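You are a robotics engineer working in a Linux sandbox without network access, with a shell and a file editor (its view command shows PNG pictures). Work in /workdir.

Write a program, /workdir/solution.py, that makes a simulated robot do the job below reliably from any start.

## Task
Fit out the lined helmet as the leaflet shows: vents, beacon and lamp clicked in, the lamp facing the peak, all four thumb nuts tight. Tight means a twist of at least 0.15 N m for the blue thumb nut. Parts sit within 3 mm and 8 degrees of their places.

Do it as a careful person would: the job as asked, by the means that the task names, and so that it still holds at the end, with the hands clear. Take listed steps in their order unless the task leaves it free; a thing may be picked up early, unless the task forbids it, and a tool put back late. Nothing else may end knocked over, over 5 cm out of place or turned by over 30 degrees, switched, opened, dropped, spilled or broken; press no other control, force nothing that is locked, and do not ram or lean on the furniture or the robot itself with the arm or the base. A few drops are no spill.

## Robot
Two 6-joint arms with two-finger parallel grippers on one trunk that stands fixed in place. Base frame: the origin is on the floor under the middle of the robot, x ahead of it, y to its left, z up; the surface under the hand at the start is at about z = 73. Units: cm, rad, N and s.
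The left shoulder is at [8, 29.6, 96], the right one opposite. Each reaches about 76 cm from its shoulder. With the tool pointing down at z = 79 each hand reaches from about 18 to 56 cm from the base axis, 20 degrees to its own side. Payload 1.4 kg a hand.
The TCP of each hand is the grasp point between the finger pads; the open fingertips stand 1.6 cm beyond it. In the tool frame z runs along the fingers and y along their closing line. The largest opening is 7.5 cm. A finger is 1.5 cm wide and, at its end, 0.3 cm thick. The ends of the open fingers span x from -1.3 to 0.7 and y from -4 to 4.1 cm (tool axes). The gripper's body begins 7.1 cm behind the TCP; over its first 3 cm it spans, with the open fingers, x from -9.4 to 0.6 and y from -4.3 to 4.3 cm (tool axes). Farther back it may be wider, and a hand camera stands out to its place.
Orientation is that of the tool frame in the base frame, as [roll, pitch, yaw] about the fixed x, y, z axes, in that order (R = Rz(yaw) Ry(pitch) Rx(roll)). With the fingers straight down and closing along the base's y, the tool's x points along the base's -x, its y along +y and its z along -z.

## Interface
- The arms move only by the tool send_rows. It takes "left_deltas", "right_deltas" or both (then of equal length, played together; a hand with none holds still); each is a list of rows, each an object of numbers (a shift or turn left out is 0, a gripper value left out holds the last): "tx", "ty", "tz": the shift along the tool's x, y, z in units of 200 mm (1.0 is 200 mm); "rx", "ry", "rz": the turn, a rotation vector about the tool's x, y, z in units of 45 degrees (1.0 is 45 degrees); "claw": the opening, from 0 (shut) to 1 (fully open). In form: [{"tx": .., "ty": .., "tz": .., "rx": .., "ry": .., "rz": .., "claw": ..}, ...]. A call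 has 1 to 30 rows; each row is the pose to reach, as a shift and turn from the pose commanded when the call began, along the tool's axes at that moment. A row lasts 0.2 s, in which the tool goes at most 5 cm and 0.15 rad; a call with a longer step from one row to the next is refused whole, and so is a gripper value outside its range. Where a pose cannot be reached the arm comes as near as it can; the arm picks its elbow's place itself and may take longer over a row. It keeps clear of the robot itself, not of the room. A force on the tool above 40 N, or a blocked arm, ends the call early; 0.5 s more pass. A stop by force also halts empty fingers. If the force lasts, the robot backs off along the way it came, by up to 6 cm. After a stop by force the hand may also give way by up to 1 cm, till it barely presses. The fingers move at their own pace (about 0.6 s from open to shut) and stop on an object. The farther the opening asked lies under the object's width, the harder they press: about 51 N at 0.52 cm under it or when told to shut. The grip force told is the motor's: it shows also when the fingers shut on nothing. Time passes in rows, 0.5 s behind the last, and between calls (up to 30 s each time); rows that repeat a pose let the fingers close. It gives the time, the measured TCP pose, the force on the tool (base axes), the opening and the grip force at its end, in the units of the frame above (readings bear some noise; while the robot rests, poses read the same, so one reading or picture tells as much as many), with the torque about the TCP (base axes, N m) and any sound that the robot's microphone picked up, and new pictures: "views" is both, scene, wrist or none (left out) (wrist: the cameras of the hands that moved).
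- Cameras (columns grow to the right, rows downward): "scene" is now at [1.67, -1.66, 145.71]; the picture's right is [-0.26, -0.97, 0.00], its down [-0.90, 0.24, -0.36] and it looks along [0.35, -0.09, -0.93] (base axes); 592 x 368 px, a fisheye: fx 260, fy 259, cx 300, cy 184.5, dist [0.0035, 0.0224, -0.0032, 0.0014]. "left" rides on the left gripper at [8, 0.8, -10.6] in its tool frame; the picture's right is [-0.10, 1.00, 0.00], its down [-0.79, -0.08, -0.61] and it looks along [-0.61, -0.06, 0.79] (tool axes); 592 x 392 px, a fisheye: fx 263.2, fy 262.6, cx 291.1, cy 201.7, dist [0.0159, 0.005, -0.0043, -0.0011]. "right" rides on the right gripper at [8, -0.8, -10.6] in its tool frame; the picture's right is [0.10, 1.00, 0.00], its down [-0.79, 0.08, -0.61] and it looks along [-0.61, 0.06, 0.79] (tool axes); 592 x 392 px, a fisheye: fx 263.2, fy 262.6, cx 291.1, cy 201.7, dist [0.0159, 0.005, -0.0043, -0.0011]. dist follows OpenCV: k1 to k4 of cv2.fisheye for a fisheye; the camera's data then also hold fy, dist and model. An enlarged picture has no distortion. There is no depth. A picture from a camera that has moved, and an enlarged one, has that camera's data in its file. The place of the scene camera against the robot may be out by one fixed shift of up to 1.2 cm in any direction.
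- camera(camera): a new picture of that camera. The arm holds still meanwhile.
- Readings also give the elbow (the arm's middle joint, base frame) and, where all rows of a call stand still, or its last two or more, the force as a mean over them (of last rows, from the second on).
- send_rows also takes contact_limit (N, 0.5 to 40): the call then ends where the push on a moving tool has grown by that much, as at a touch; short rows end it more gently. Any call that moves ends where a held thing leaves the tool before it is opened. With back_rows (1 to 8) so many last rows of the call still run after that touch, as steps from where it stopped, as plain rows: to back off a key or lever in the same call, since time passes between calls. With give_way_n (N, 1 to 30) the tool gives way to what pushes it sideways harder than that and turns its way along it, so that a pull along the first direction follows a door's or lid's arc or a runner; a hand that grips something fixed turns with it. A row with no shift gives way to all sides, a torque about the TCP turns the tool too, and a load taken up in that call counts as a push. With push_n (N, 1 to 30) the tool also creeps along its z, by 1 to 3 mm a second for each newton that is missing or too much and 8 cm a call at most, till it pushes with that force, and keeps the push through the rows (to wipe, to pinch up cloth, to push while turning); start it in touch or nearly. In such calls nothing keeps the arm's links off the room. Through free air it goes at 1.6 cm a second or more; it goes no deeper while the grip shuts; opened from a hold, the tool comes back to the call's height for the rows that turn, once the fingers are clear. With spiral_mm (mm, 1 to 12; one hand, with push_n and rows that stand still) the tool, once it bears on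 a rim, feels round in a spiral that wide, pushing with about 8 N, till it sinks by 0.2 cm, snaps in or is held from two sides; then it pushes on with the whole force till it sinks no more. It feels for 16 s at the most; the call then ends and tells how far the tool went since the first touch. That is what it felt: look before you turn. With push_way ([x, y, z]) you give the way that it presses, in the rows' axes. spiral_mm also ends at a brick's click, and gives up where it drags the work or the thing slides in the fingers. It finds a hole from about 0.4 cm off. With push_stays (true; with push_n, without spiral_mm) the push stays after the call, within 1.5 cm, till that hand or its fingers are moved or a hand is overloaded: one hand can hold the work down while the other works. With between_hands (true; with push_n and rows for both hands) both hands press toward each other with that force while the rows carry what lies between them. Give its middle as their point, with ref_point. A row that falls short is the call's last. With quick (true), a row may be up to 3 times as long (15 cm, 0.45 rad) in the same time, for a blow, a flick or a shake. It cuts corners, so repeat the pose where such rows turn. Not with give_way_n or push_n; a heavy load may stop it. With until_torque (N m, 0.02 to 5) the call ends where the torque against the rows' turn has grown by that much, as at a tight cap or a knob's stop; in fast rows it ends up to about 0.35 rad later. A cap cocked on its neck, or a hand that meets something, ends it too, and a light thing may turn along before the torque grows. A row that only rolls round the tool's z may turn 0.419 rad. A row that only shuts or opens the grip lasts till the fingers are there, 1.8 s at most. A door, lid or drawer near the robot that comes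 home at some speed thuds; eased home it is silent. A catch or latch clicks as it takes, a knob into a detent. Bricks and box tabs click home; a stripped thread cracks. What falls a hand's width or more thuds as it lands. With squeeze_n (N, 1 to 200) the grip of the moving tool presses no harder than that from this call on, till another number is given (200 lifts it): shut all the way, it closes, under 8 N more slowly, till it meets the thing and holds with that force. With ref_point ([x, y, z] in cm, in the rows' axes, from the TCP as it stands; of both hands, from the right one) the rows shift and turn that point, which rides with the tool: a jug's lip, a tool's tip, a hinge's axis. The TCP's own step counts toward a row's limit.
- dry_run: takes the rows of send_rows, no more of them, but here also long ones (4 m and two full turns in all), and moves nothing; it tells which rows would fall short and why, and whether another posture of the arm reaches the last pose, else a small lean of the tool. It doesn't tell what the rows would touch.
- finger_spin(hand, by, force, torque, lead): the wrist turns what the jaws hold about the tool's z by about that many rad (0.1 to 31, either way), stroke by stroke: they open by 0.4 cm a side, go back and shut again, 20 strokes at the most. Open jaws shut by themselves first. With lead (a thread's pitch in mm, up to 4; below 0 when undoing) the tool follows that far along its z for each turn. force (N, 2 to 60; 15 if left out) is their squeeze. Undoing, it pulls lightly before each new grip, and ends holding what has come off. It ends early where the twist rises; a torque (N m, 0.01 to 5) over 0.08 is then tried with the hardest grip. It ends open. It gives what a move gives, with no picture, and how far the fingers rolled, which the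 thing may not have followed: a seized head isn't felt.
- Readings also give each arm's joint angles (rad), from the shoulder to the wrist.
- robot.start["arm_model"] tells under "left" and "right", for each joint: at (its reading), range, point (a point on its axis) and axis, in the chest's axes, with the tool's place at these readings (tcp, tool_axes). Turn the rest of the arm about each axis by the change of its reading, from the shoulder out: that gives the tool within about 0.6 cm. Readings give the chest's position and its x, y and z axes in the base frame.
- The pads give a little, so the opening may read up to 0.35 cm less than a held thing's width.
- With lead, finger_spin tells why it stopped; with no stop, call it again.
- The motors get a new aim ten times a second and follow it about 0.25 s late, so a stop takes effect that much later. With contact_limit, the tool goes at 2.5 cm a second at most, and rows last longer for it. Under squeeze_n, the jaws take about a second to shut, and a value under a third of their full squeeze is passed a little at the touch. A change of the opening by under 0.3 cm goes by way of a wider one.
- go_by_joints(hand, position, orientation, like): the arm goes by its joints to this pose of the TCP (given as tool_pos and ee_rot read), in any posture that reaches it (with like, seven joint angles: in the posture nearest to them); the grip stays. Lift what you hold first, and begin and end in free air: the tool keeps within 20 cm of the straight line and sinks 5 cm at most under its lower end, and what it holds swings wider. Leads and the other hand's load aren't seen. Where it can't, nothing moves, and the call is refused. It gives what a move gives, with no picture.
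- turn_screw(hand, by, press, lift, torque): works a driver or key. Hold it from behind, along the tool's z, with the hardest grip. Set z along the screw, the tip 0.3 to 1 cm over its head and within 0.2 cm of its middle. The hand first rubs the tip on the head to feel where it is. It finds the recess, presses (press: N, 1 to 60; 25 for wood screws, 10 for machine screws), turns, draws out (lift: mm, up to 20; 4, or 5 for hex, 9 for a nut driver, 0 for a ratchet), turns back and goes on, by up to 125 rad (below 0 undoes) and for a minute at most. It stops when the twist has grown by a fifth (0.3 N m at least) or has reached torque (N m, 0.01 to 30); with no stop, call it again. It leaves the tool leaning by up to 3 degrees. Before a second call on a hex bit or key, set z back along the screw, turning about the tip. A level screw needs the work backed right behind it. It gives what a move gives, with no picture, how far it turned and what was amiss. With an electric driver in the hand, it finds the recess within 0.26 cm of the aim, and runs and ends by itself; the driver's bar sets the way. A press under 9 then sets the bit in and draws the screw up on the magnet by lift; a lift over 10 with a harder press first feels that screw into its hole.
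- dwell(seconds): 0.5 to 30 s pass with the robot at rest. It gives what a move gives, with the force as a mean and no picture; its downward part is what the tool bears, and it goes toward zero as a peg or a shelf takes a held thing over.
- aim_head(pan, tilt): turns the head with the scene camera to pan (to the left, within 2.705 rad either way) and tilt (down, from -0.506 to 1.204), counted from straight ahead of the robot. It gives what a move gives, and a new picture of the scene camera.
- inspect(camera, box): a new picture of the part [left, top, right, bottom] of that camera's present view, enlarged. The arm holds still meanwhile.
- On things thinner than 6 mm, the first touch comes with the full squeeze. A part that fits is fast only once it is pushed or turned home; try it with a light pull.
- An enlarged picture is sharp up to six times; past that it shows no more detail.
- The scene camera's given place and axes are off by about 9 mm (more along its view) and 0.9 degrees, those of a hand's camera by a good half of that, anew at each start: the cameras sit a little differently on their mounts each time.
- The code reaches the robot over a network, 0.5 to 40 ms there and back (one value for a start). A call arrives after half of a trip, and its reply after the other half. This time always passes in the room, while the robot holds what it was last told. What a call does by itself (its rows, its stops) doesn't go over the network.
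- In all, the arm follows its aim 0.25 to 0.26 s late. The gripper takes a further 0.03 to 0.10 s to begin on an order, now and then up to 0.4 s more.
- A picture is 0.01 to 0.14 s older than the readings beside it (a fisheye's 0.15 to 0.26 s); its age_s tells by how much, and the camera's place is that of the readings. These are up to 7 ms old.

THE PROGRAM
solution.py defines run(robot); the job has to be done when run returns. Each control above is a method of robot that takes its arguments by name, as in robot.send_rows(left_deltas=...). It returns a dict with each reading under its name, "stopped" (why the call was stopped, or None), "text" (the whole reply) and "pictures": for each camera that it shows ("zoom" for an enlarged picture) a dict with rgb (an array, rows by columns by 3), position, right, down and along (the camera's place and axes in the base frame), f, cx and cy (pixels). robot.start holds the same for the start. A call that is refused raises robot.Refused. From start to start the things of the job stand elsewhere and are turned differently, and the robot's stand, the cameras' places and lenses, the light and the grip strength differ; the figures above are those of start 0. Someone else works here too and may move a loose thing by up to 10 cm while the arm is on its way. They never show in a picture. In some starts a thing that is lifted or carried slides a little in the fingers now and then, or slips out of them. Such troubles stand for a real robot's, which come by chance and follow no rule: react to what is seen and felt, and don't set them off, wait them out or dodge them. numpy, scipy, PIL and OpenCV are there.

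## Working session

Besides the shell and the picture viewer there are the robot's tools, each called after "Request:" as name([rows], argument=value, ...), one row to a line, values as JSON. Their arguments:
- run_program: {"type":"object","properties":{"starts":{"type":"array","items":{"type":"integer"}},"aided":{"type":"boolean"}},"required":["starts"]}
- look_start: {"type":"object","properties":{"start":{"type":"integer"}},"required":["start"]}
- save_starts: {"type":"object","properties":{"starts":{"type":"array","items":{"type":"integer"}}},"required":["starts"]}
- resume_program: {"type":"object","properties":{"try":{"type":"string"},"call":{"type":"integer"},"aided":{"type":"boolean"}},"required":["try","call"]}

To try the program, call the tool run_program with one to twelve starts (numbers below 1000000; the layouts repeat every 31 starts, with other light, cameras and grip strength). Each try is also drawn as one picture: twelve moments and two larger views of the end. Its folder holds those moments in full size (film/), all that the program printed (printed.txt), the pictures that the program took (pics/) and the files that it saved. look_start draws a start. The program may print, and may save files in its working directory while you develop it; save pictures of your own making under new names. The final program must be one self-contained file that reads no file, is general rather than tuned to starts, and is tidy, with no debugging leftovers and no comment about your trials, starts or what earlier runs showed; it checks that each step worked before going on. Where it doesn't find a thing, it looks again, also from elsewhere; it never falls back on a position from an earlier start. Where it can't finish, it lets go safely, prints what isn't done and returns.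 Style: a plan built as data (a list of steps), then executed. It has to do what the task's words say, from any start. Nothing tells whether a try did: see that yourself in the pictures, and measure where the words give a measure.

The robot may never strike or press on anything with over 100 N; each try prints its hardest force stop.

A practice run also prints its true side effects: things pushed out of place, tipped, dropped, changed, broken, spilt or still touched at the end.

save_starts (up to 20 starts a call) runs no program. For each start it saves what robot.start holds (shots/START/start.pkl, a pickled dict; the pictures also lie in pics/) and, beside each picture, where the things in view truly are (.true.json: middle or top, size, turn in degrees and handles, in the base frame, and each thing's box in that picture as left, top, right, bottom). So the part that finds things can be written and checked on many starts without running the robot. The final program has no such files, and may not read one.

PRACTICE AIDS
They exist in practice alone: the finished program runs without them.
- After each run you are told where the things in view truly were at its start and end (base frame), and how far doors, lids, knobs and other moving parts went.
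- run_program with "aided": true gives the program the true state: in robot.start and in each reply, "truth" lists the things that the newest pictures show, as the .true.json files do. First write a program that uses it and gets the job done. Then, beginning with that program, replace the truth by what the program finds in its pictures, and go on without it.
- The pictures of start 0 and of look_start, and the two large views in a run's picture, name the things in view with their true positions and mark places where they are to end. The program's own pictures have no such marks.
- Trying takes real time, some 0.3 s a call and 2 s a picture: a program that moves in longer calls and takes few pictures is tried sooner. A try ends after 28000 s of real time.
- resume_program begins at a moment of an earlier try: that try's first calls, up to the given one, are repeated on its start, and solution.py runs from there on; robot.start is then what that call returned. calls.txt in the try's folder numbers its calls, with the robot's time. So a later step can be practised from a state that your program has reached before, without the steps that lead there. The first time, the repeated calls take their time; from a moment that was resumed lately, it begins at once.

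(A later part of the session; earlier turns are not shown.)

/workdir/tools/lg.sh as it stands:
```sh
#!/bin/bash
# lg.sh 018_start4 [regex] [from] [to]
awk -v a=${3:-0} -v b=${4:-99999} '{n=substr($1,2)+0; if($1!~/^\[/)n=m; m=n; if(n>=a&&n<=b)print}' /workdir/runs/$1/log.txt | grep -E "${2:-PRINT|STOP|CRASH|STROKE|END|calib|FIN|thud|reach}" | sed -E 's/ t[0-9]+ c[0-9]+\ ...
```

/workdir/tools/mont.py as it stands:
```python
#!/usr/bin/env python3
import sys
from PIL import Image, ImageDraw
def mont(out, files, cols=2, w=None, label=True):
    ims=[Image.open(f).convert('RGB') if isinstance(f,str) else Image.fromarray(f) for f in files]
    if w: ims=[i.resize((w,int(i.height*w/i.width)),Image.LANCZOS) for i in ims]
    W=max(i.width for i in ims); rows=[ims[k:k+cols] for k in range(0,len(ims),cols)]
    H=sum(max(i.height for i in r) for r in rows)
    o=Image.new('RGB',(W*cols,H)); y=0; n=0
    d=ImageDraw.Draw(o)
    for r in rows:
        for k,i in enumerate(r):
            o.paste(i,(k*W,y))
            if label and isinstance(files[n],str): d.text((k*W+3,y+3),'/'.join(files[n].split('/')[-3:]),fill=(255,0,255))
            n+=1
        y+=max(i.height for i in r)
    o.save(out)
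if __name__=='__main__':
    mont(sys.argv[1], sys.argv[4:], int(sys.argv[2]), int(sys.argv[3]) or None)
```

Request:
run_program(starts=[260,291,322,323,354,385,416,263,294,248,324,255])

```text
start 260: the program ran to its end; ended at 1829 s after 1188 calls; force stops 0; side effects: none; picture: runs/030_start260/film.png
truly, at the start (base frame, cm): lamp rail middle [32.0, -39.0, 74.6], turned -90.0 degrees; helmet peak middle [42.9, -37.1, 75.7], turned -167.0 degrees; vent plug middle [52.1, 20.7, 73.9], turned 177.0 degrees; vent plug middle [21.1, 10.0, 75.1], turned 94.0 degrees; vent plug middle [52.0, 0.6, 73.9], turned -28.0 degrees; red beacon middle [65.8, 14.2, 74.7], turned -33.0 degrees; blue thumb nut middle [17.7, -41.7, 73.7], turned 100.0 degrees; blue thumb nut middle [36.0, -49.1, 74.9], turned -87.0 degrees; blue thumb nut middle [19.4, -53.2, 73.7], turned 156.0 degrees; blue thumb nut middle [21.1, -26.8, 74.9], turned 13.0 degrees; helmet lamp middle [20.5, 15.1, 76.1], turned -69.0 degrees; lined helmet middle [37.5, -10.0, 81.9], turned -90.0 degrees; helmet kit board middle [35.0, -12.0, 74.4], turned -90.0 degrees; helmet leaflet middle [65.9, -35.7, 86.3], turned -87.0 degrees
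truly, at the end (base frame, cm): lamp rail middle [37.3, -10.2, 88.2], turned 89.0 degrees; helmet peak middle [37.2, -22.9, 87.5], turned -91.0 degrees; vent plug middle [32.1, -6.9, 87.4], turned 87.0 degrees; vent plug middle [42.5, -7.1, 87.3], turned -92.0 degrees; vent plug middle [32.0, -12.9, 87.4], turned 48.0 degrees; vent plug middle [42.4, -13.1, 87.4], turned -55.0 degrees; red beacon middle [37.4, -0.8, 88.1], turned 26.0 degrees; blue thumb nut middle [33.4, -19.2, 87.9], turned -18.0 degrees; blue thumb nut middle [37.2, -14.4, 89.4], turned -169.0 degrees; blue thumb nut middle [41.0, -19.3, 87.9], turned 133.0 degrees; blue thumb nut middle [37.3, -6.0, 89.4], turned 126.0 degrees; helmet lamp middle [37.3, -10.3, 89.8], turned -91.0 degrees; lined helmet middle [37.3, -10.2, 81.9], turned -91.0 degrees; helmet kit board middle [35.0, -12.0, 74.4], turned -90.0 degrees

start 291: the program ran to its end; ended at 1901 s after 1217 calls; force stops 0; side effects: none; picture: runs/030_start291/film.png
truly, at the start (base frame, cm): lamp rail middle [32.0, -39.0, 74.6], turned -90.0 degrees; helmet peak middle [42.9, -37.1, 75.7], turned -167.0 degrees; vent plug middle [52.1, 20.7, 73.9], turned 177.0 degrees; vent plug middle [21.1, 10.0, 75.1], turned 95.0 degrees; vent plug middle [52.0, 0.6, 73.9], turned -28.0 degrees; red beacon middle [65.8, 14.2, 74.7], turned -33.0 degrees; blue thumb nut middle [17.7, -41.7, 73.7], turned 100.0 degrees; blue thumb nut middle [36.0, -49.1, 74.9], turned -87.0 degrees; blue thumb nut middle [19.4, -53.2, 73.7], turned 156.0 degrees; blue thumb nut middle [21.1, -26.8, 74.9], turned 13.0 degrees; helmet lamp middle [20.4, 15.1, 76.1], turned -69.0 degrees; lined helmet middle [37.5, -10.0, 81.9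], turned -90.0 degrees; helmet kit board middle [35.0, -12.0, 74.4], turned -90.0 degrees; helmet leaflet middle [65.9, -35.6, 86.3], turned -87.0 degrees
truly, at the end (base frame, cm): lamp rail middle [37.1, -9.9, 88.2], turned 88.0 degrees; helmet peak middle [36.8, -22.6, 87.5], turned -92.0 degrees; vent plug middle [32.1, -6.6, 87.3], turned 61.0 degrees; vent plug middle [42.5, -6.9, 87.3], turned -4.0 degrees; vent plug middle [31.9, -12.6, 87.4], turned 50.0 degrees; vent plug middle [42.3, -12.9, 87.4], turned -154.0 degrees; red beacon middle [37.5, -0.5, 88.2], turned -88.0 degrees; blue thumb nut middle [33.1, -18.8, 87.9], turned -18.0 degrees; blue thumb nut middle [37.1, -14.2, 89.4], turned 109.0 degrees; blue thumb nut middle [40.7, -19.1, 87.9], turned 130.0 degrees; blue thumb nut middle [37.3, -5.8, 89.4], turned -77.0 degrees; helmet lamp middle [37.1, -10.1, 89.8], turned -92.0 degrees; lined helmet middle [37.2, -10.0, 81.9], turned -92.0 degrees; helmet kit board middle [35.0, -12.0, 74.4], turned -90.0 degrees

start 322: the program ran to its end; ended at 1878 s after 1212 calls; force stops 0; side effects: none; picture: runs/030_start322/film.png
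truly, at the start (base frame, cm): lamp rail middle [32.0, -39.0, 74.6], turned -90.0 degrees; helmet peak middle [42.9, -37.1, 75.7], turned -167.0 degrees; vent plug middle [52.1, 20.7, 73.9], turned 177.0 degrees; vent plug middle [51.4, -15.9, 73.9], turned 4.0 degrees; vent plug middle [21.1, 10.0, 75.1], turned 95.0 degrees; vent plug middle [52.0, 0.6, 73.9], turned -28.0 degrees; red beacon middle [65.8, 14.2, 74.7], turned -33.0 degrees; blue thumb nut middle [17.7, -41.7, 73.7], turned 100.0 degrees; blue thumb nut middle [36.0, -49.1, 74.9], turned -87.0 degrees; blue thumb nut middle [19.4, -53.2, 73.7], turned 156.0 degrees; blue thumb nut middle [21.1, -26.8, 74.9], turned 13.0 degrees; helmet lamp middle [20.4, 15.1, 76.1], turned -69.0 degrees; lined helmet middle [37.5, -10.0, 81.9], turned -90.0 degrees; helmet kit board middle [35.0, -12.0, 74.4], turned -90.0 degrees; helmet leaflet middle [65.9, -35.6, 86.3], turned -87.0 degrees
truly, at the end (base frame, cm): lamp rail middle [37.3, -10.2, 88.2], turned 90.0 degrees; helmet peak middle [37.3, -22.9, 87.5], turned -90.0 degrees; vent plug middle [32.1, -7.0, 87.4], turned 59.0 degrees; vent plug middle [42.5, -7.0, 87.3], turned -15.0 degrees; vent plug middle [32.1, -13.0, 87.4], turned 73.0 degrees; vent plug middle [42.4, -13.0, 87.4], turned -50.0 degrees; red beacon middle [37.3, -0.8, 88.1], turned -85.0 degrees; blue thumb nut middle [33.4, -19.2, 87.9], turned -17.0 degrees; blue thumb nut middle [41.0, -19.2, 87.9], turned 117.0 degrees; blue thumb nut middle [37.2, -14.4, 89.4], turned -154.0 degrees; blue thumb nut middle [37.3, -6.0, 89.4], turned -84.0 degrees; helmet lamp middle [37.3, -10.4, 89.8], turned -90.0 degrees; lined helmet middle [37.2, -10.2, 81.9], turned -90.0 degrees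; helmet kit board middle [35.0, -12.0, 74.4], turned -90.0 degrees

start 323: the program ran to its end; ended at 1790 s after 1189 calls; force stops 0; side effects: none; picture: runs/030_start323/film.png
truly, at the start (base frame, cm): lamp rail middle [25.7, -29.4, 74.6], turned 42.0 degrees; helmet peak middle [43.5, -10.4, 75.7], turned -93.0 degrees; vent plug middle [24.2, 34.0, 75.1], turned 102.0 degrees; vent plug middle [22.3, 38.8, 75.1], turned 167.0 degrees; vent plug middle [45.2, 27.6, 75.1], turned 94.0 degrees; vent plug middle [36.6, 30.1, 75.1], turned 88.0 degrees; red beacon middle [21.3, 45.2, 75.9], turned 167.0 degrees; blue thumb nut middle [17.2, 3.4, 73.7], turned -92.0 degrees; blue thumb nut middle [16.7, -28.4, 73.7], turned -92.0 degrees; blue thumb nut middle [21.2, -17.5, 74.9], turned -178.0 degrees; blue thumb nut middle [36.6, -32.2, 73.7], turned -54.0 degrees; helmet lamp middle [53.0, 42.3, 74.9], turned -86.0 degrees; lined helmet middle [37.5, 10.0, 81.9], turned -90.0 degrees; helmet leaflet middle [72.7, -16.2, 86.3], turned -106.0 degrees; helmet kit board middle [35.0, 8.0, 74.4], turned -90.0 degrees
truly, at the end (base frame, cm): lamp rail middle [37.4, 10.2, 88.2], turned 88.0 degrees; helmet peak middle [37.2, -2.5, 87.5], turned -91.0 degrees; vent plug middle [32.2, 7.5, 87.4], turned -21.0 degrees; vent plug middle [32.3, 13.5, 87.4], turned 0.0 degrees; vent plug middle [42.6, 7.2, 87.4], turned 6.0 degrees; vent plug middle [42.7, 13.2, 87.4], turned 11.0 degrees; red beacon middle [37.7, 19.5, 88.1], turned -155.0 degrees; blue thumb nut middle [37.5, 14.3, 89.4], turned 140.0 degrees; blue thumb nut middle [33.4, 1.2, 87.9], turned 47.0 degrees; blue thumb nut middle [41.0, 1.1, 87.9], turned 127.0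 degrees; blue thumb nut middle [37.3, 5.9, 89.4], turned 5.0 degrees; helmet lamp middle [37.4, 10.0, 89.8], turned -91.0 degrees; lined helmet middle [37.4, 10.1, 81.9], turned -91.0 degrees; helmet kit board middle [35.0, 8.0, 74.4], turned -90.0 degrees

start 354: the program ran to its end; ended at 1821 s after 1186 calls; force stops 0; side effects: none; picture: runs/030_start354/film.png
truly, at the start (base frame, cm): lamp rail middle [25.7, -29.4, 74.6], turned 42.0 degrees; helmet peak middle [43.5, -10.4, 75.7], turned -93.0 degrees; vent plug middle [24.2, 34.0, 75.1], turned 102.0 degrees; vent plug middle [22.3, 38.8, 75.1], turned 167.0 degrees; vent plug middle [45.2, 27.6, 75.1], turned 94.0 degrees; vent plug middle [36.6, 30.1, 75.1], turned 88.0 degrees; red beacon middle [21.3, 45.2, 75.9], turned 167.0 degrees; blue thumb nut middle [17.2, 3.4, 73.7], turned -92.0 degrees; blue thumb nut middle [16.7, -28.4, 73.7], turned -92.0 degrees; blue thumb nut middle [21.2, -17.5, 74.9], turned -178.0 degrees; blue thumb nut middle [36.6, -32.2, 73.7], turned -54.0 degrees; lined helmet middle [37.5, 10.0, 81.9], turned -90.0 degrees; helmet leaflet middle [72.7, -16.2, 86.3], turned -106.0 degrees; helmet kit board middle [35.0, 8.0, 74.4], turned -90.0 degrees
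truly, at the end (base frame, cm): lamp rail middle [37.6, 10.0, 88.2], turned 89.0 degrees; helmet peak middle [37.4, -2.7, 87.5], turned -91.0 degrees; vent plug middle [32.4, 7.3, 87.4], turned -71.0 degrees; vent plug middle [32.6, 13.3, 87.4], turned 10.0 degrees; vent plug middle [42.8, 7.0, 87.4], turned 7.0 degrees; vent plug middle [43.0, 13.0, 87.4], turned 69.0 degrees; red beacon middle [37.9, 19.3, 88.1], turned -152.0 degrees; blue thumb nut middle [37.8, 14.1, 89.4], turned 123.0 degrees; blue thumb nut middle [33.7, 1.0, 87.9], turned 153.0 degrees; blue thumb nut middle [37.6, 5.7, 89.4], turned -24.0 degrees; blue thumb nut middle [41.3, 0.8, 87.9], turned 10.0 degrees; helmet lamp middle [37.6, 9.8, 89.8], turned -91.0 degrees; lined helmet middle [37.7, 9.9, 81.9], turned -91.0 degrees; helmet kit board middle [35.0, 8.0, 74.4], turned -90.0 degrees

start 385: the program ran to its end; ended at 1799 s after 1166 calls; force stops 0; side effects: none; picture: runs/030_start385/film.png
truly, at the start (base frame, cm): lamp rail middle [25.7, -29.4, 74.6], turned 42.0 degrees; helmet peak middle [43.5, -10.4, 75.7], turned -93.0 degrees; vent plug middle [24.2, 34.0, 75.1], turned 102.0 degrees; vent plug middle [22.3, 38.8, 75.1], turned 167.0 degrees; vent plug middle [45.2, 27.6, 75.1], turned 94.0 degrees; vent plug middle [36.6, 30.1, 75.1], turned 88.0 degrees; red beacon middle [21.3, 45.2, 75.9], turned 167.0 degrees; blue thumb nut middle [17.2, 3.4, 73.7], turned -92.0 degrees; blue thumb nut middle [16.7, -28.4, 73.7], turned -92.0 degrees; blue thumb nut middle [21.2, -17.5, 74.9], turned -178.0 degrees; blue thumb nut middle [36.6, -32.2, 73.7], turned -54.0 degrees; helmet lamp middle [53.0, 42.3, 74.9], turned -86.0 degrees;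 lined helmet middle [37.5, 10.0, 81.9], turned -90.0 degrees; helmet kit board middle [35.0, 8.0, 74.4], turned -90.0 degrees; helmet leaflet middle [72.7, -16.2, 86.3], turned -106.0 degrees
truly, at the end (base frame, cm): lamp rail middle [37.4, 10.5, 88.2], turned 87.0 degrees; helmet peak middle [36.7, -2.2, 87.5], turned -93.0 degrees; vent plug middle [32.3, 13.9, 87.4], turned 75.0 degrees; vent plug middle [32.0, 7.9, 87.4], turned 15.0 degrees; vent plug middle [42.4, 7.4, 87.4], turned 2.0 degrees; vent plug middle [42.7, 13.3, 87.4], turned 100.0 degrees; red beacon middle [37.9, 19.8, 88.1], turned -150.0 degrees; blue thumb nut middle [37.6, 14.6, 89.4], turned -74.0 degrees; blue thumb nut middle [33.0, 1.7, 87.9], turned 99.0 degrees; blue thumb nut middle [40.6, 1.2, 87.9], turned -37.0 degrees; blue thumb nut middle [37.1, 6.3, 89.4], turned -171.0 degrees; helmet lamp middle [37.4, 10.4, 89.8], turned -93.0 degrees; lined helmet middle [37.3, 10.4, 81.9], turned -93.0 degrees; helmet kit board middle [35.0, 8.0, 74.4], turned -90.0 degrees

start 416: the program ran to its end; ended at 2034 s after 1230 calls; force stops 0; side effects: none; picture: runs/030_start416/film.png
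truly, at the start (base frame, cm): lamp rail middle [25.7, -29.4, 74.6], turned 42.0 degrees; helmet peak middle [43.5, -10.4, 75.7], turned -93.0 degrees; vent plug middle [24.2, 34.0, 75.1], turned 102.0 degrees; vent plug middle [22.3, 38.8, 75.1], turned 167.0 degrees; vent plug middle [45.2, 27.6, 75.1], turned 94.0 degrees; vent plug middle [36.6, 30.1, 75.1], turned 88.0 degrees; red beacon middle [21.3, 45.2, 75.9], turned 167.0 degrees; blue thumb nut middle [17.2, 3.4, 73.7], turned -92.0 degrees; blue thumb nut middle [16.7, -28.4, 73.7], turned -92.0 degrees; blue thumb nut middle [21.2, -17.5, 74.9], turned -178.0 degrees; blue thumb nut middle [36.6, -32.2, 73.7], turned -54.0 degrees; helmet lamp middle [53.0, 42.3, 74.9], turned -86.0 degrees; lined helmet middle [37.5, 10.0, 81.9], turned -90.0 degrees; helmet kit board middle [35.0, 8.0, 74.4], turned -90.0 degrees; helmet leaflet middle [72.7, -16.2, 86.3], turned -106.0 degrees
truly, at the end (base frame, cm): lamp rail middle [37.6, 10.0, 88.2], turned -90.0 degrees; helmet peak middle [37.6, -2.7, 87.5], turned -90.0 degrees; vent plug middle [32.5, 13.2, 87.4], turned -48.0 degrees; vent plug middle [32.5, 7.2, 87.4], turned 23.0 degrees; vent plug middle [42.9, 7.1, 87.3], turned 6.0 degrees; vent plug middle [42.9, 13.1, 87.4], turned 9.0 degrees; red beacon middle [37.7, 19.3, 88.1], turned -149.0 degrees; blue thumb nut middle [37.7, 14.1, 89.4], turned -120.0 degrees; blue thumb nut middle [33.8, 1.0, 87.9], turned 47.0 degrees; blue thumb nut middle [41.4, 0.9, 87.9], turned -33.0 degrees; blue thumb nut middle [37.7, 5.7, 89.4], turned 11.0 degrees; helmet lamp middle [37.6, 9.8, 89.8], turned -90.0 degrees; lined helmet middle [37.7, 9.9, 81.9], turned -90.0 degrees; helmet kit board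 middle [35.0, 8.0, 74.4], turned -90.0 degrees

start 263: the program ran to its end; ended at 1798 s after 1150 calls; force stops 0; side effects: none; picture: runs/030_start263/film.png
truly, at the start (base frame, cm): lamp rail middle [31.8, -42.0, 74.3], turned -88.0 degrees; helmet peak middle [43.4, -35.0, 75.7], turned -158.0 degrees; vent plug middle [23.2, 25.8, 75.1], turned 164.0 degrees; vent plug middle [27.2, 39.8, 73.9], turned -109.0 degrees; vent plug middle [23.1, 34.8, 75.1], turned -88.0 degrees; red beacon middle [36.1, 37.6, 74.7], turned 75.0 degrees; blue thumb nut middle [24.2, -10.0, 74.9], turned -100.0 degrees; blue thumb nut middle [42.3, -21.9, 74.9], turned -114.0 degrees; blue thumb nut middle [37.0, -24.1, 74.9], turned -177.0 degrees; blue thumb nut middle [23.4, -16.2, 74.9], turned 91.0 degrees; helmet lamp middle [30.6, 19.9, 76.1], turned 88.0 degrees; lined helmet middle [37.5, 0.0, 81.9], turned -90.0 degrees; helmet kit board middle [35.0, -2.0, 74.4], turned -90.0 degrees
truly, at the end (base frame, cm): lamp rail middle [37.1, 0.1, 88.2], turned 89.0 degrees; helmet peak middle [37.0, -12.6, 87.5], turned -91.0 degrees; vent plug middle [32.0, 3.3, 87.4], turned 73.0 degrees; vent plug middle [31.9, -2.7, 87.3], turned 75.0 degrees; vent plug middle [42.4, 3.2, 87.4], turned 170.0 degrees; vent plug middle [42.3, -2.8, 87.4], turned 131.0 degrees; red beacon middle [37.2, 9.5, 88.1], turned 114.0 degrees; blue thumb nut middle [37.1, -4.1, 89.4], turned 129.0 degrees; blue thumb nut middle [37.2, 4.3, 89.4], turned -160.0 degrees; blue thumb nut middle [33.3, -8.9, 87.9], turned 90.0 degrees; blue thumb nut middle [40.9, -9.0, 87.9], turned -33.0 degrees; helmet lamp middle [37.1, -0.1, 89.8], turned -91.0 degrees;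 lined helmet middle [37.1, 0.1, 81.9], turned -91.0 degrees

start 294: the program ran to its end; ended at 1767 s after 1117 calls; force stops 0; side effects: none; picture: runs/030_start294/film.png
truly, at the start (base frame, cm): lamp rail middle [31.8, -42.0, 74.3], turned -88.0 degrees; helmet peak middle [43.4, -35.0, 75.7], turned -158.0 degrees; vent plug middle [23.2, 25.8, 75.1], turned 164.0 degrees; vent plug middle [27.2, 39.8, 73.9], turned -109.0 degrees; vent plug middle [23.1, 34.8, 75.1], turned -88.0 degrees; red beacon middle [36.1, 37.6, 74.7], turned 75.0 degrees; blue thumb nut middle [24.2, -10.0, 74.9], turned -100.0 degrees; blue thumb nut middle [42.3, -21.9, 74.9], turned -114.0 degrees; blue thumb nut middle [37.0, -24.1, 74.9], turned -177.0 degrees; blue thumb nut middle [23.4, -16.2, 74.9], turned 91.0 degrees; helmet lamp middle [30.6, 19.9, 76.1], turned 88.0 degrees; lined helmet middle [37.5, 0.0, 81.9], turned -90.0 degrees; helmet kit board middle [35.0, -2.0, 74.4], turned -90.0 degrees
truly, at the end (base frame, cm): lamp rail middle [37.2, 0.3, 88.2], turned 86.0 degrees; helmet peak middle [36.4, -12.2, 87.5], turned -94.0 degrees; vent plug middle [32.2, 3.9, 87.4], turned -51.0 degrees; vent plug middle [31.8, -2.1, 87.3], turned 112.0 degrees; vent plug middle [42.5, 3.3, 87.4], turned 136.0 degrees; vent plug middle [42.2, -2.7, 87.4], turned 175.0 degrees; red beacon middle [37.8, 9.8, 88.1], turned 31.0 degrees; blue thumb nut middle [40.4, -8.8, 87.9], turned 130.0 degrees; blue thumb nut middle [37.4, 4.6, 89.4], turned 168.0 degrees; blue thumb nut middle [32.8, -8.4, 87.9], turned 113.0 degrees; blue thumb nut middle [36.9, -3.8, 89.4], turned -57.0 degrees; helmet lamp middle [37.2, 0.2, 89.8], turned -94.0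 degrees; lined helmet middle [37.2, 0.4, 81.9], turned -94.0 degrees

start 248: the program ran to its end; ended at 1685 s after 1086 calls; force stops 0; side effects: none; picture: runs/030_start248/film.png
truly, at the start (base frame, cm): lamp rail middle [43.0, -31.8, 74.4], turned -87.0 degrees; helmet peak middle [47.5, -18.2, 75.7], turned -90.0 degrees; vent plug middle [26.5, 42.0, 75.1], turned -21.0 degrees; vent plug middle [40.8, 49.9, 73.9], turned 13.0 degrees; vent plug middle [44.6, 28.3, 75.1], turned 101.0 degrees; vent plug middle [52.8, 48.2, 73.9], turned -101.0 degrees; red beacon middle [57.3, 17.6, 74.7], turned 63.0 degrees; blue thumb nut middle [24.5, -33.0, 73.7], turned -163.0 degrees; blue thumb nut middle [47.3, -10.7, 74.9], turned -177.0 degrees; blue thumb nut middle [23.2, 6.5, 73.7], turned -170.0 degrees; blue thumb nut middle [51.0, -7.0, 74.9], turned -106.0 degrees; helmet lamp middle [21.3, 25.1, 74.9], turned -119.0 degrees; lined helmet middle [42.5, 10.0, 81.9], turned -90.0 degrees; helmet kit board middle [40.0, 8.0, 74.4], turned -90.0 degrees; helmet leaflet middle [71.0, -13.4, 86.3], turned -87.0 degrees
truly, at the end (base frame, cm): lamp rail middle [42.2, 10.6, 88.2], turned -95.0 degrees; helmet peak middle [41.2, -2.1, 87.5], turned -95.0 degrees; vent plug middle [47.6, 13.3, 87.4], turned -1.0 degrees; vent plug middle [36.8, 8.1, 87.4], turned -118.0 degrees; vent plug middle [47.1, 7.3, 87.3], turned 50.0 degrees; vent plug middle [37.2, 14.1, 87.4], turned -122.0 degrees; red beacon middle [42.9, 19.9, 88.1], turned 104.0 degrees; blue thumb nut middle [37.7, 1.8, 87.9], turned 90.0 degrees; blue thumb nut middle [42.5, 14.7, 89.4], turned 84.0 degrees; blue thumb nut middle [45.3, 1.2, 87.9], turned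 101.0 degrees; blue thumb nut middle [41.8, 6.3, 89.4], turned -95.0 degrees; helmet lamp middle [42.2, 10.4, 89.8], turned -94.0 degrees; lined helmet middle [42.2, 10.5, 81.9], turned -95.0 degrees; helmet kit board middle [40.0, 8.0, 74.4], turned -90.0 degrees

start 324: the program ran to its end; ended at 2483 s after 1729 calls; force stops 0; side effects: none; picture: runs/030_start324/film.png
truly, at the start (base frame, cm): lamp rail middle [38.7, -44.1, 74.3], turned 112.0 degrees; helmet peak middle [62.5, -38.2, 75.7], turned -90.0 degrees; vent plug middle [69.4, 20.4, 75.1], turned 171.0 degrees; vent plug middle [55.0, 13.3, 75.5], turned -91.0 degrees; vent plug middle [50.4, 8.4, 75.1], turned 27.0 degrees; red beacon middle [53.8, 24.6, 75.9], turned -132.0 degrees; blue thumb nut middle [46.5, -39.1, 74.9], turned -8.0 degrees; blue thumb nut middle [48.5, -47.6, 74.9], turned 108.0 degrees; blue thumb nut middle [42.2, -23.5, 74.9], turned 110.0 degrees; blue thumb nut middle [60.9, -46.5, 74.9], turned -152.0 degrees; helmet lamp middle [36.5, -7.1, 74.7], turned -87.0 degrees; lined helmet middle [57.5, -10.0, 81.9], turned -90.0 degrees; helmet kit board middle [55.0, -12.0, 74.4], turned -90.0 degrees
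truly, at the end (base frame, cm): lamp rail middle [57.6, -10.6, 88.2], turned -93.0 degrees; helmet peak middle [57.1, -23.2, 87.5], turned -92.0 degrees; vent plug middle [62.9, -7.6, 87.4], turned -175.0 degrees; vent plug middle [52.3, -13.2, 87.4], turned 11.0 degrees; vent plug middle [52.5, -7.2, 87.3], turned 178.0 degrees; vent plug middle [62.7, -13.6, 87.4], turned -6.0 degrees; red beacon middle [58.0, -1.2, 88.1], turned -141.0 degrees; blue thumb nut middle [61.0, -19.7, 87.9], turned -4.0 degrees; blue thumb nut middle [53.4, -19.4, 87.9], turned 123.0 degrees; blue thumb nut middle [57.8, -6.4, 89.4], turned 132.0 degrees; blue thumb nut middle [57.4, -14.8, 89.4], turned -153.0 degrees; helmet lamp middle [57.6, -10.7, 89.8], turned -92.0 degrees

start 255: the program ran to its end; ended at 1790 s after 1219 calls; force stops 0; side effects: none; picture: runs/030_start255/film.png
truly, at the start (base frame, cm): lamp rail middle [52.0, -40.8, 73.4], turned 140.0 degrees; helmet peak middle [52.0, -19.8, 75.7], turned 162.0 degrees; vent plug middle [30.4, 17.2, 75.1], turned 3.0 degrees; vent plug middle [39.0, 42.0, 74.3], turned 7.0 degrees; red beacon middle [53.5, 46.2, 74.4], turned -151.0 degrees; blue thumb nut middle [31.6, -30.2, 74.9], turned 37.0 degrees; blue thumb nut middle [39.6, -12.4, 74.9], turned -154.0 degrees; blue thumb nut middle [29.0, -35.5, 73.7], turned -174.0 degrees; blue thumb nut middle [40.3, -22.4, 74.9], turned 35.0 degrees; helmet lamp middle [34.7, 32.1, 76.1], turned 10.0 degrees; lined helmet middle [47.5, 5.0, 81.9], turned -90.0 degrees; helmet kit board middle [45.0, 3.0, 74.4], turned -90.0 degrees
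truly, at the end (base frame, cm): lamp rail middle [47.4, 4.6, 88.2], turned -90.0 degrees; helmet peak middle [47.5, -8.1, 87.5], turned -89.0 degrees; vent plug middle [42.2, 1.8, 87.4], turned 6.0 degrees; vent plug middle [52.6, 1.9, 87.4], turned 144.0 degrees; vent plug middle [52.6, 7.9, 87.3], turned -71.0 degrees; vent plug middle [42.2, 7.8, 87.3], turned 177.0 degrees; red beacon middle [47.3, 14.1, 88.1], turned 132.0 degrees; blue thumb nut middle [47.4, 0.4, 89.4], turned -26.0 degrees; blue thumb nut middle [47.4, 8.8, 89.4], turned 147.0 degrees; blue thumb nut middle [51.2, -4.3, 87.9], turned 113.0 degrees; blue thumb nut middle [43.6, -4.4, 87.9], turned 5.0 degrees; helmet lamp middle [47.4, 4.4, 89.8], turned -90.0 degrees; lined helmet middle [47.4, 4.6, 81.9], turned -90.0 degrees
```

```bash
cd /workdir; cp -r src /tmp/src_1430; sh tools/sum.sh 030; cat tools/sum.sh
```

```text
== 030_start248 snaps 6 
[660] STOP stopped in row 1 (right hand): the held thing left the tool
[660] PRINT lay the peak on its studs: the right arm was stopped: stopped in row 1 (right hand): the held thing left the tool
== 030_start255 snaps 6 
== 030_start260 snaps 6 
== 030_start263 snaps 6 
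== 030_start291 snaps 6 
[188] PRINT click in the far front vent: out of the left arm's reach
[1188] REPRESS
== 030_start294 snaps 6 
== 030_start322 snaps 6 
[1185] REPRESS
== 030_start323 snaps 6 
[406] PRINT screw the rail's rear thumb nut tight: the left arm was stopped: out of reach
== 030_start324 snaps 6 
[1246] PRINT screw the peak's far thumb nut tight: the thumb nut does not go into its seat
== 030_start354 snaps 6 
[751] STOP stopped in row 10 (left hand): the held thing left the tool
[751] PRINT lay the peak on its studs: the left arm was stopped: stopped in row 10 (left hand): the held thing left the tool
== 030_start385 snaps 6 
== 030_start416 snaps 6 
[389] PRINT screw the rail's rear thumb nut tight: the left arm was stopped: out of reach
for d in runs/$1_*; do echo "== ${d#runs/} snaps $(grep -c "heard: snap" $d/log.txt) "; grep -E "PRINT|REPRESS|STOP|CRASH|pop|thud|slid|slip" $d/log.txt | sed -E 's/ t[0-9]+ c[0-9]+//; s/; the commanded pose.*//' | cut -c1-150 | awk '{k=$0; sub(/^\[[0-9]+\]/,"",k); if(k!=p) print; p=k}' | head -${2:-12}; done
```

```bash
cd /workdir; for a in "291 178 190" "291 1150 1217" "323 396 440" "416 380 392" "248 640 668" "354 735 756"; do set -- $a; echo "== $1"; W=150 tools/lg.sh 030_start$1 . $2 $3 | grep -v -e still | head -48; done
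```

```text
== 291
[178] inch [.07 .03 -.21] got [.1 -.07 -.29]
[179] refit [0. -.07 .09 -.01 -.08 -.03] sup .87 n165 o54
[180] inch [-.07 .06 .2] got [-.32 .41 -.2]
[181] refit [.25 .02 -.08 .03 .04 .04] sup .34 n172 o55
[183] refit [-.13 .06 .07 .06 -.12 -.44] sup .82 n161 o56
[183] refit [-.64 .39 .55 -0. .29 -0.] sup .35 n164 o57
[183] refit [-.13 .05 .07 .05 -.16 -.48] sup .82 n161 o58
[183] refit [-.13 .05 .07 .05 -.16 -.42] sup .82 n161 o59
[183] refit [-1. .28 .59 -.19 -.17 .23] sup .30 n154 o60
[184] grip [0] {'squeeze': 12} 2.48
[185] grip [0] {} 2.43
[188] refit [-0. 0. -0. 0. -0. -0.] sup .23 n144 o61
[188] refit [.24 -.01 -.19 .1 -3.32 -.04] sup .44 n155 o62
[188] refit [-.84 -.15 2.29 -.62 15.11 .41] sup .45 n159 o63
[188] refit [-.09 -.04 .61 -.36 69.08 1.86] sup .66 n66 o64
[188] refit [.66 .03 -1. .67 6.51 -1.] sup .51 n145 o65
[188] refit [.39 .23 -.55 4.05 -53.12 1.45] sup .20 n278 o66
[188] PRINT click in the far front vent: out of the left arm's reach
== 291
[1150] helmet [.11 -.06 .07 .1 -.05 -.21] sup .95 n656 o302
[1150] refit [-0. -0. -.08 -.07 .03 .15] sup .93 n70 o303
[1150] measure nut [-3.8 -9.01 14.19] tilt 0 tw 5 8 7 5 8 4 32 36
[1150] END tw 
[1150] STEP click in the lamp, facing the peak
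[1150] PLAN lamp [-17.05 25.08 3.1] tilt 0 yaw -69 right w3.85 cost 1.6 pitch 5->5 seat lamp [0. -.2 16.88] tilt 0 yaw -90
[1150] vantage [1.82 -.07 3.1 -.5 8.55 -4.59]
[1154] locate lamp [-17.14 25.06 3.18] tilt 1 yaw -69 sup .92 n94 o304
[1154] learn right [-17.05 25.08 3.1] err [-.08 -.02 .08] after [-.07 -.02 .05] rms .048
[1158] refit [0. 0. 0. 0. 0. 0.] sup .00 n0 o305
[1160] refit [0. 0. 0. 0. 0. 0.] sup .00 n0 o306
[1161] grip [0] {'squeeze': 12} 3.86
[1162] grip [0] {} 3.81
[1165] refit [0. 0. 0. 0. 0. -0.] sup .20 n28 o307
[1165] refit [-.26 .01 -.08 .01 5.72 -.34] sup .93 n31 o308
[1168] refit [0. 0. 0. -0. -0. -0.] sup .73 n69 o309
[1168] refit [.07 .02 -.08 -.38 .1 -.04] sup .81 n70 o310
[1170] helmet [-.1 .02 -.08 -.09 -.1 .12] sup .95 n596 o311
[1170] offset [-.16 .03 -1.23] F [.2 -.2 .3]
[1171] inch [-.09 .08 0.] got [-.1 .12 -.14]
[1172] helmet [.06 .01 -.06 -.04 -.11 -.12] sup .95 n596 o312
[1172] offset [0. -.08 -1.07] F [1.3 1.5 .8]
[1173] inch [.05 -.05 0.] got [.03 -.06 -0.]
[1174] helmet [.01 -.07 -.06 -.07 -.1 .05] sup .95 n599 o313
[1174] offset [-.02 -.1 -1.07] F [0. .8 .9]
[1175] inch [-.09 -.07 -.7] got [-.15 -.05 -.62]
[1176] helmet [-.04 0. -.13 -.1 -.06 -.04] sup .95 n617 o314
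[1176] offset [.09 -.04 -.52] F [-1.7 -1.1 .8]
[1178] helmet [.07 -.04 -.08 -.07 -.07 -.05] sup .94 n604 o315
[1178] offset [.17 -.07 -.03] F [1.2 -.2 2.5]
[1182] BEAR [.17 -.07 -.03] got [-.04 .08 0. .26 .15 -.08] pitch 10 False
[1184] grip [4.3] {} 4.32
[1185] grip [4.7] {} 4.71
[1188] helmet [-.01 .03 -.06 -.04 .02 -.04] sup .96 n776 o316
[1188] refit [-.21 .03 -.16 -.54 -.68 -.4] sup .90 n64 o317
[1188] measure lamp [-.2 .02 16.02] tilt 1 tw 
[1188] REPRESS
[1189] grip [4.4] {} 4.4
[1192] helmet [-.09 .16 -.09 -.02 -.15 .23] sup .93 n773 o318
[1192] refit [-.03 -.05 -.24 -.84 -.31 -.4] sup .94 n87 o319
[1192] measure lamp [-.02 -.07 15.94] tilt 1 tw 
[1194] refit [.04 .08 .03 -.28 -.06 -.19] sup .92 n116 o320
[1196] refit [-.09 -.04 -.05 -.39 -.07 .01] sup .89 n117 o321
[1197] inch [-.06 -.05 -.16] got [-.33 -.14 -.34]
[1198] refit [.01 -.01 -.04 -.3 -.09 .45] sup .84 n118 o322
[1199] inch [.28 .07 .15] got [.3 .02 .04]
[1200] refit [.05 -.02 0. -.23 -.09 -.18] sup .86 n118 o323
[1201] grip [0] {'squeeze': 12} 3.37
== 323
[397] helmet [-.05 -.02 -.04 -.03 -.01 -.03] sup .98 n505 o145
[397] refit [-.07 .03 .01 -.26 .77 -.19] sup .84 n118 o146
[397] measure rail [-.07 .02 14.81] tilt 1 tw 
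[397] STEP screw the rail's rear nut tight
[397] PLAN nut [-20.23 -6.62 .75] tilt 0 yaw 6 left w2.2 cost 9.7 pitch -5->-5 REST nut [-15. 0. 1.95] tilt 0 yaw -75
[397] vantage [3.08 -1. 6.85 -15.94 14.33 -11.38]
[398] grip [4.] {} 4.02
[402] locate nut [-20.5 -6.7 .33] tilt 3 yaw -2 sup .90 n123 o147
[403] grip [3.4] {} 3.41
[406] TEXT ["left hand out of reach, approached as far as the arm can: row 1 (row 1: the arm would meet the robot's body; short by .5 cm and .0 rad)"]
[406] PRINT screw the rail's rear nut tight: the left arm was stopped: out of reach
[414] helmet [-.08 -.05 -.01 .01 .03 -.09] sup .97 n523 o148
[417] SEARCH ['nut']
[418] helmet [0. 0. -.01 .01 .03 0.] sup .97 n523 o149
[428] locate nut [-16.28 -27.54 1.99] tilt 2 yaw -3 sup .80 n94 o150
[432] locate nut [-20.3 -6.72 .8] tilt 1 yaw -23 sup .76 n87 o151
[432] PLAN nut [-20.32 -6.71 .76] tilt 1 yaw -23 left w2.2 cost 10.2 pitch -6->-5 REST nut [-15. 0. 1.95] tilt 0 yaw -105
[432] vantage [3. .31 7.94 9.94 14.8 -12.19]
[433] grip [4.] {} 3.97
[437] locate nut [-20.3 -6.57 .52] tilt 1 yaw -14 sup .92 n120 o152
[438] grip [3.] {} 2.96
== 416
[383] locate nut [-20.33 -3.67 .64] tilt 1 yaw 1 sup .93 n108 o129
[384] grip [3.2] {} 3.21
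[388] refit [0. 0. 0. 0. 0. 0.] sup .00 n0 o130
[389] TEXT ["left hand out of reach, approached as far as the arm can: row 1 (row 1: the arm would meet the robot's body; short by .3 cm and .0 rad)"]
[389] PRINT screw the rail's rear nut tight: the left arm was stopped: out of reach
== 248
[642] helmet [-.25 .23 -.03 .03 -.14 -2.43] sup .96 n681 o188
[642] refit [.01 .01 -.03 .56 -.26 -.15] sup .73 n87 o189
[642] measure nut [.01 -4.19 15.69] tilt 1 tw 31 36
[642] END tw 
[642] STEP lay the peak on its studs
[642] PLAN peak [4.95 -28.2 2.73] tilt 1 yaw -90 right w1.45 cost 4.5 pitch -4->-5 REST peak [-12.5 -22.5 2.67] tilt 0 yaw 0
[644] grip [3.2] {} 3.23
[648] locate peak [5.02 -28.22 2.65] tilt 1 yaw -90 sup .82 n182 o190
[648] learn right [4.95 -28.2 2.73] err [.08 -.02 -.09] after [.05 -.01 -.07] rms .057
[650] refit [.02 -.04 -.01 -.36 0. -0.] sup .78 n196 o191
[652] refit [-.02 .08 .01 -.47 -.01 .12] sup .78 n201 o192
[653] grip [0] {'squeeze': 12} 1.39
[654] grip [0] {} 1.32
[657] refit [-0. 0. -0. 0. 0. -0.] sup .38 n216 o193
[657] refit [.04 .02 -.29 -.03 -.72 -.17] sup .79 n211 o194
[660] STOP stopped in row 1 (right hand): the held thing left the tool; the commanded pose is now the measured one
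[660] PRINT lay the peak on its studs: the right arm was stopped: stopped in row 1 (right hand): the held thing left the tool; the commanded pose is n
[666] helmet [-.11 -.07 -0. -.01 .01 -.03] sup .94 n647 o195
== 354
[737] locate peak [-2.85 -27.55 2.63] tilt 0 yaw -59 sup .76 n202 o215
[739] refit [-.04 0. -.11 -.16 -.16 -.03] sup .72 n218 o216
[741] refit [.32 -.03 -.04 -.21 -.15 .37] sup .69 n224 o217
[742] inch [.26 -.17 .11] got [.13 -.18 -.09]
[743] refit [.02 -.02 -0. -.17 -.19 0.] sup .70 n229 o218
[744] inch [.14 -0. .2] got [.27 .03 .18]
[745] refit [-.01 -.01 -.04 -.15 -.23 -.07] sup .70 n230 o219
[746] grip [0] {'squeeze': 12} 1.38
[747] grip [0] {} 1.31
[750] refit [0. 0. 0. -0. -0. 0.] sup .15 n230 o220
[750] refit [.13 -.02 .17 .34 .13 -.4] sup .70 n230 o221
[750] refit [.13 -.02 .17 .4 .19 -.39] sup .71 n230 o222
[750] refit [.13 -.02 .17 .44 .15 -.34] sup .71 n230 o223
[750] refit [-.46 -.15 -.35 11.12 -59.02 -.85] sup .15 n189 o224
[750] refit [.1 .04 -1.48 2.65 59.67 2.64] sup .24 n107 o225
[751] STOP stopped in row 10 (left hand): the held thing left the tool; the commanded pose is now the measured one
[751] PRINT lay the peak on its studs: the left arm was stopped: stopped in row 10 (left hand): the held thing left the tool; the commanded pose is no
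[756] helmet [-.02 .06 -0. -.01 .02 .06] sup .95 n654 o226
```

```bash
cd /workdir; for a in "291 168 178" "291 189 235" "324 1195 1250"; do set -- $a; echo "== $1"; W=130 tools/lg.sh 030_start$1 . $2 $3 | grep -v -e still -e helmet | head -70; done; cd runs; python3 ../tools/mont.py /tmp/m.png 5 260 030_start291/o0{55,56,61,62,64}.jpg
```

```text
== 291
[169] grip [4.4] {} 4.39
[173] locate vent [14.39 10.51 .99] tilt 0 yaw 2 sup .98 n169 o51
[173] learn left [14.33 10.52 .96] err [.06 -.02 .03] after [.05 -.01 .02] rms .063
[175] refit [-0. -.01 .02 .08 .08 -.03] sup .97 n177 o52
[177] refit [.15 .05 -.04 .03 .01 -.08] sup .90 n165 o53
[178] inch [.07 .03 -.21] got [.1 -.07 -.29]
== 291
[195] grip [2.9] {} 2.92
[196] grip [4.5] {} 4.52
[206] locate vent [4.95 10.32 15.5] tilt 90 yaw 67 sup .40 n79 o68
[207] locate vent [-16.41 19.99 2.15] tilt 0 yaw -3 sup .98 n120 o69
[207] PLAN vent [13.8 -6.05 1.] tilt 0 yaw 7 right w2.6 cost 6.1 pitch 15->15 REST vent [-15. -2.5 2.16] tilt 0 yaw 15
[207] PLAN vent [15.3 10.08 1.27] tilt 69 yaw 32 left w2.6 cost 4.3 pitch 26->41 REST vent [-10. 15. 2.34] tilt 54 yaw -76
[211] locate vent [14.76 10.15 1.] tilt 0 yaw -160 sup .98 n179 o70
[211] PLAN vent [13.8 -6.05 1.] tilt 0 yaw 7 right w2.6 cost 6.1 pitch 15->15 REST vent [-15. -2.5 2.16] tilt 0 yaw 15
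[211] PLAN vent [14.8 10.13 .96] tilt 0 yaw 4 right w2.6 cost 1.8 pitch 25->25 seat vent [5.2 -2.8 14.4] tilt 0 yaw -120
[213] grip [4.4] {} 4.39
[217] locate vent [14.65 10.38 .8] tilt 0 yaw 11 sup .98 n172 o71
[218] grip [3.2] {} 3.18
[220] refit [.02 .12 -.14 -.18 .02 -.09] sup .97 n176 o72
[222] refit [.04 .26 -.08 -.18 .01 -.12] sup .97 n178 o73
[223] grip [0] {'squeeze': 12} 2.48
[224] grip [0] {} 2.41
[227] refit [-0. 0. -0. 0. 0. -0.] sup .37 n162 o74
[227] refit [.03 .02 -.14 -.04 .29 .05] sup .99 n161 o75
[230] refit [0. 0. 0. 0. -0. -0.] sup .96 n161 o76
[230] refit [.02 0. -.02 -.02 .02 .02] sup .97 n161 o77
[232] offset [.1 .08 -1.11] F [.3 .4 .4]
[233] inch [.15 .11 0.] got [.1 .15 -.14]
[234] offset [-.06 -.07 -1.05] F [-.6 -2. -.4]
[235] inch [-.1 -.07 -.62] got [.02 -.03 -.25]
== 324
[1195] offset [-.41 -.12 -.34] F [4.4 1.1 2.7]
[1198] offset [-.42 -.11 -.36] F [4.5 .2 3.3]
[1200] BEAR [-0. -0. -.4] got [.07 .03 .1 .07 -.1 .03] pitch 37 False
[1203] refit [-0. 0. -0. 0. 0. -0.] sup .60 n112 o332
[1203] refit [.02 0. -.04 .03 4.27 0.] sup .83 n110 o333
[1205] offset [-.09 -.07 -1.49] F [1.4 .6 .2]
[1206] inch [-.02 -.05 0.] got [-.05 -.01 -.07]
[1207] offset [-.07 -.04 -1.44] F [3. 1.3 -.1]
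[1208] inch [-.12 -.02 -.89] got [-.1 -.16 -.63]
[1209] offset [.14 .21 -.81] F [1.7 .4 2.]
[1211] offset [-.07 .14 -.78] F [-.1 .3 4.6]
[1214] offset [-.12 .11 -.81] F [1.3 .4 3.5]
[1217] offset [-.28 -.07 -.59] F [1.4 .2 1.8]
[1219] offset [-.34 -.06 -.39] F [5.4 1.4 1.6]
[1221] BEAR [-0. -0. -.4] got [.05 .01 .13 .04 -.22 -0.] pitch 39 False
[1224] refit [-0. -0. -0. 0. 0. 0.] sup .80 n113 o341
[1224] refit [.03 -0. -.05 -.33 2.86 .27] sup .87 n112 o342
[1226] offset [.04 -.23 -1.31] F [3.1 1.1 .4]
[1227] inch [.1 -.22 0.] got [.26 -.35 .12]
[1228] offset [-.21 .04 -1.4] F [3. .9 .3]
[1229] inch [-.14 .05 0.] got [-.22 .05 -.22]
[1230] offset [-.06 .06 -1.22] F [3.4 .9 0.]
[1231] inch [-.09 -.02 -.67] got [-.14 .01 -.36]
[1232] offset [.05 .19 -.84] F [5.3 -.2 1.8]
[1234] offset [-.25 .04 -.71] F [1.2 -.8 2.5]
[1237] offset [-.27 -.05 -.42] F [3.4 .3 1.8]
[1239] offset [-.29 -.08 -.41] F [7.2 1.7 1.4]
[1242] offset [-.32 -.06 -.43] F [4.1 .4 1.5]
[1244] BEAR [-0. -0. -.4] got [.05 .02 .07 .1 -.1 -.08] pitch 42 False
[1246] PRINT screw the peak's far nut tight: the nut does not go into its seat
```

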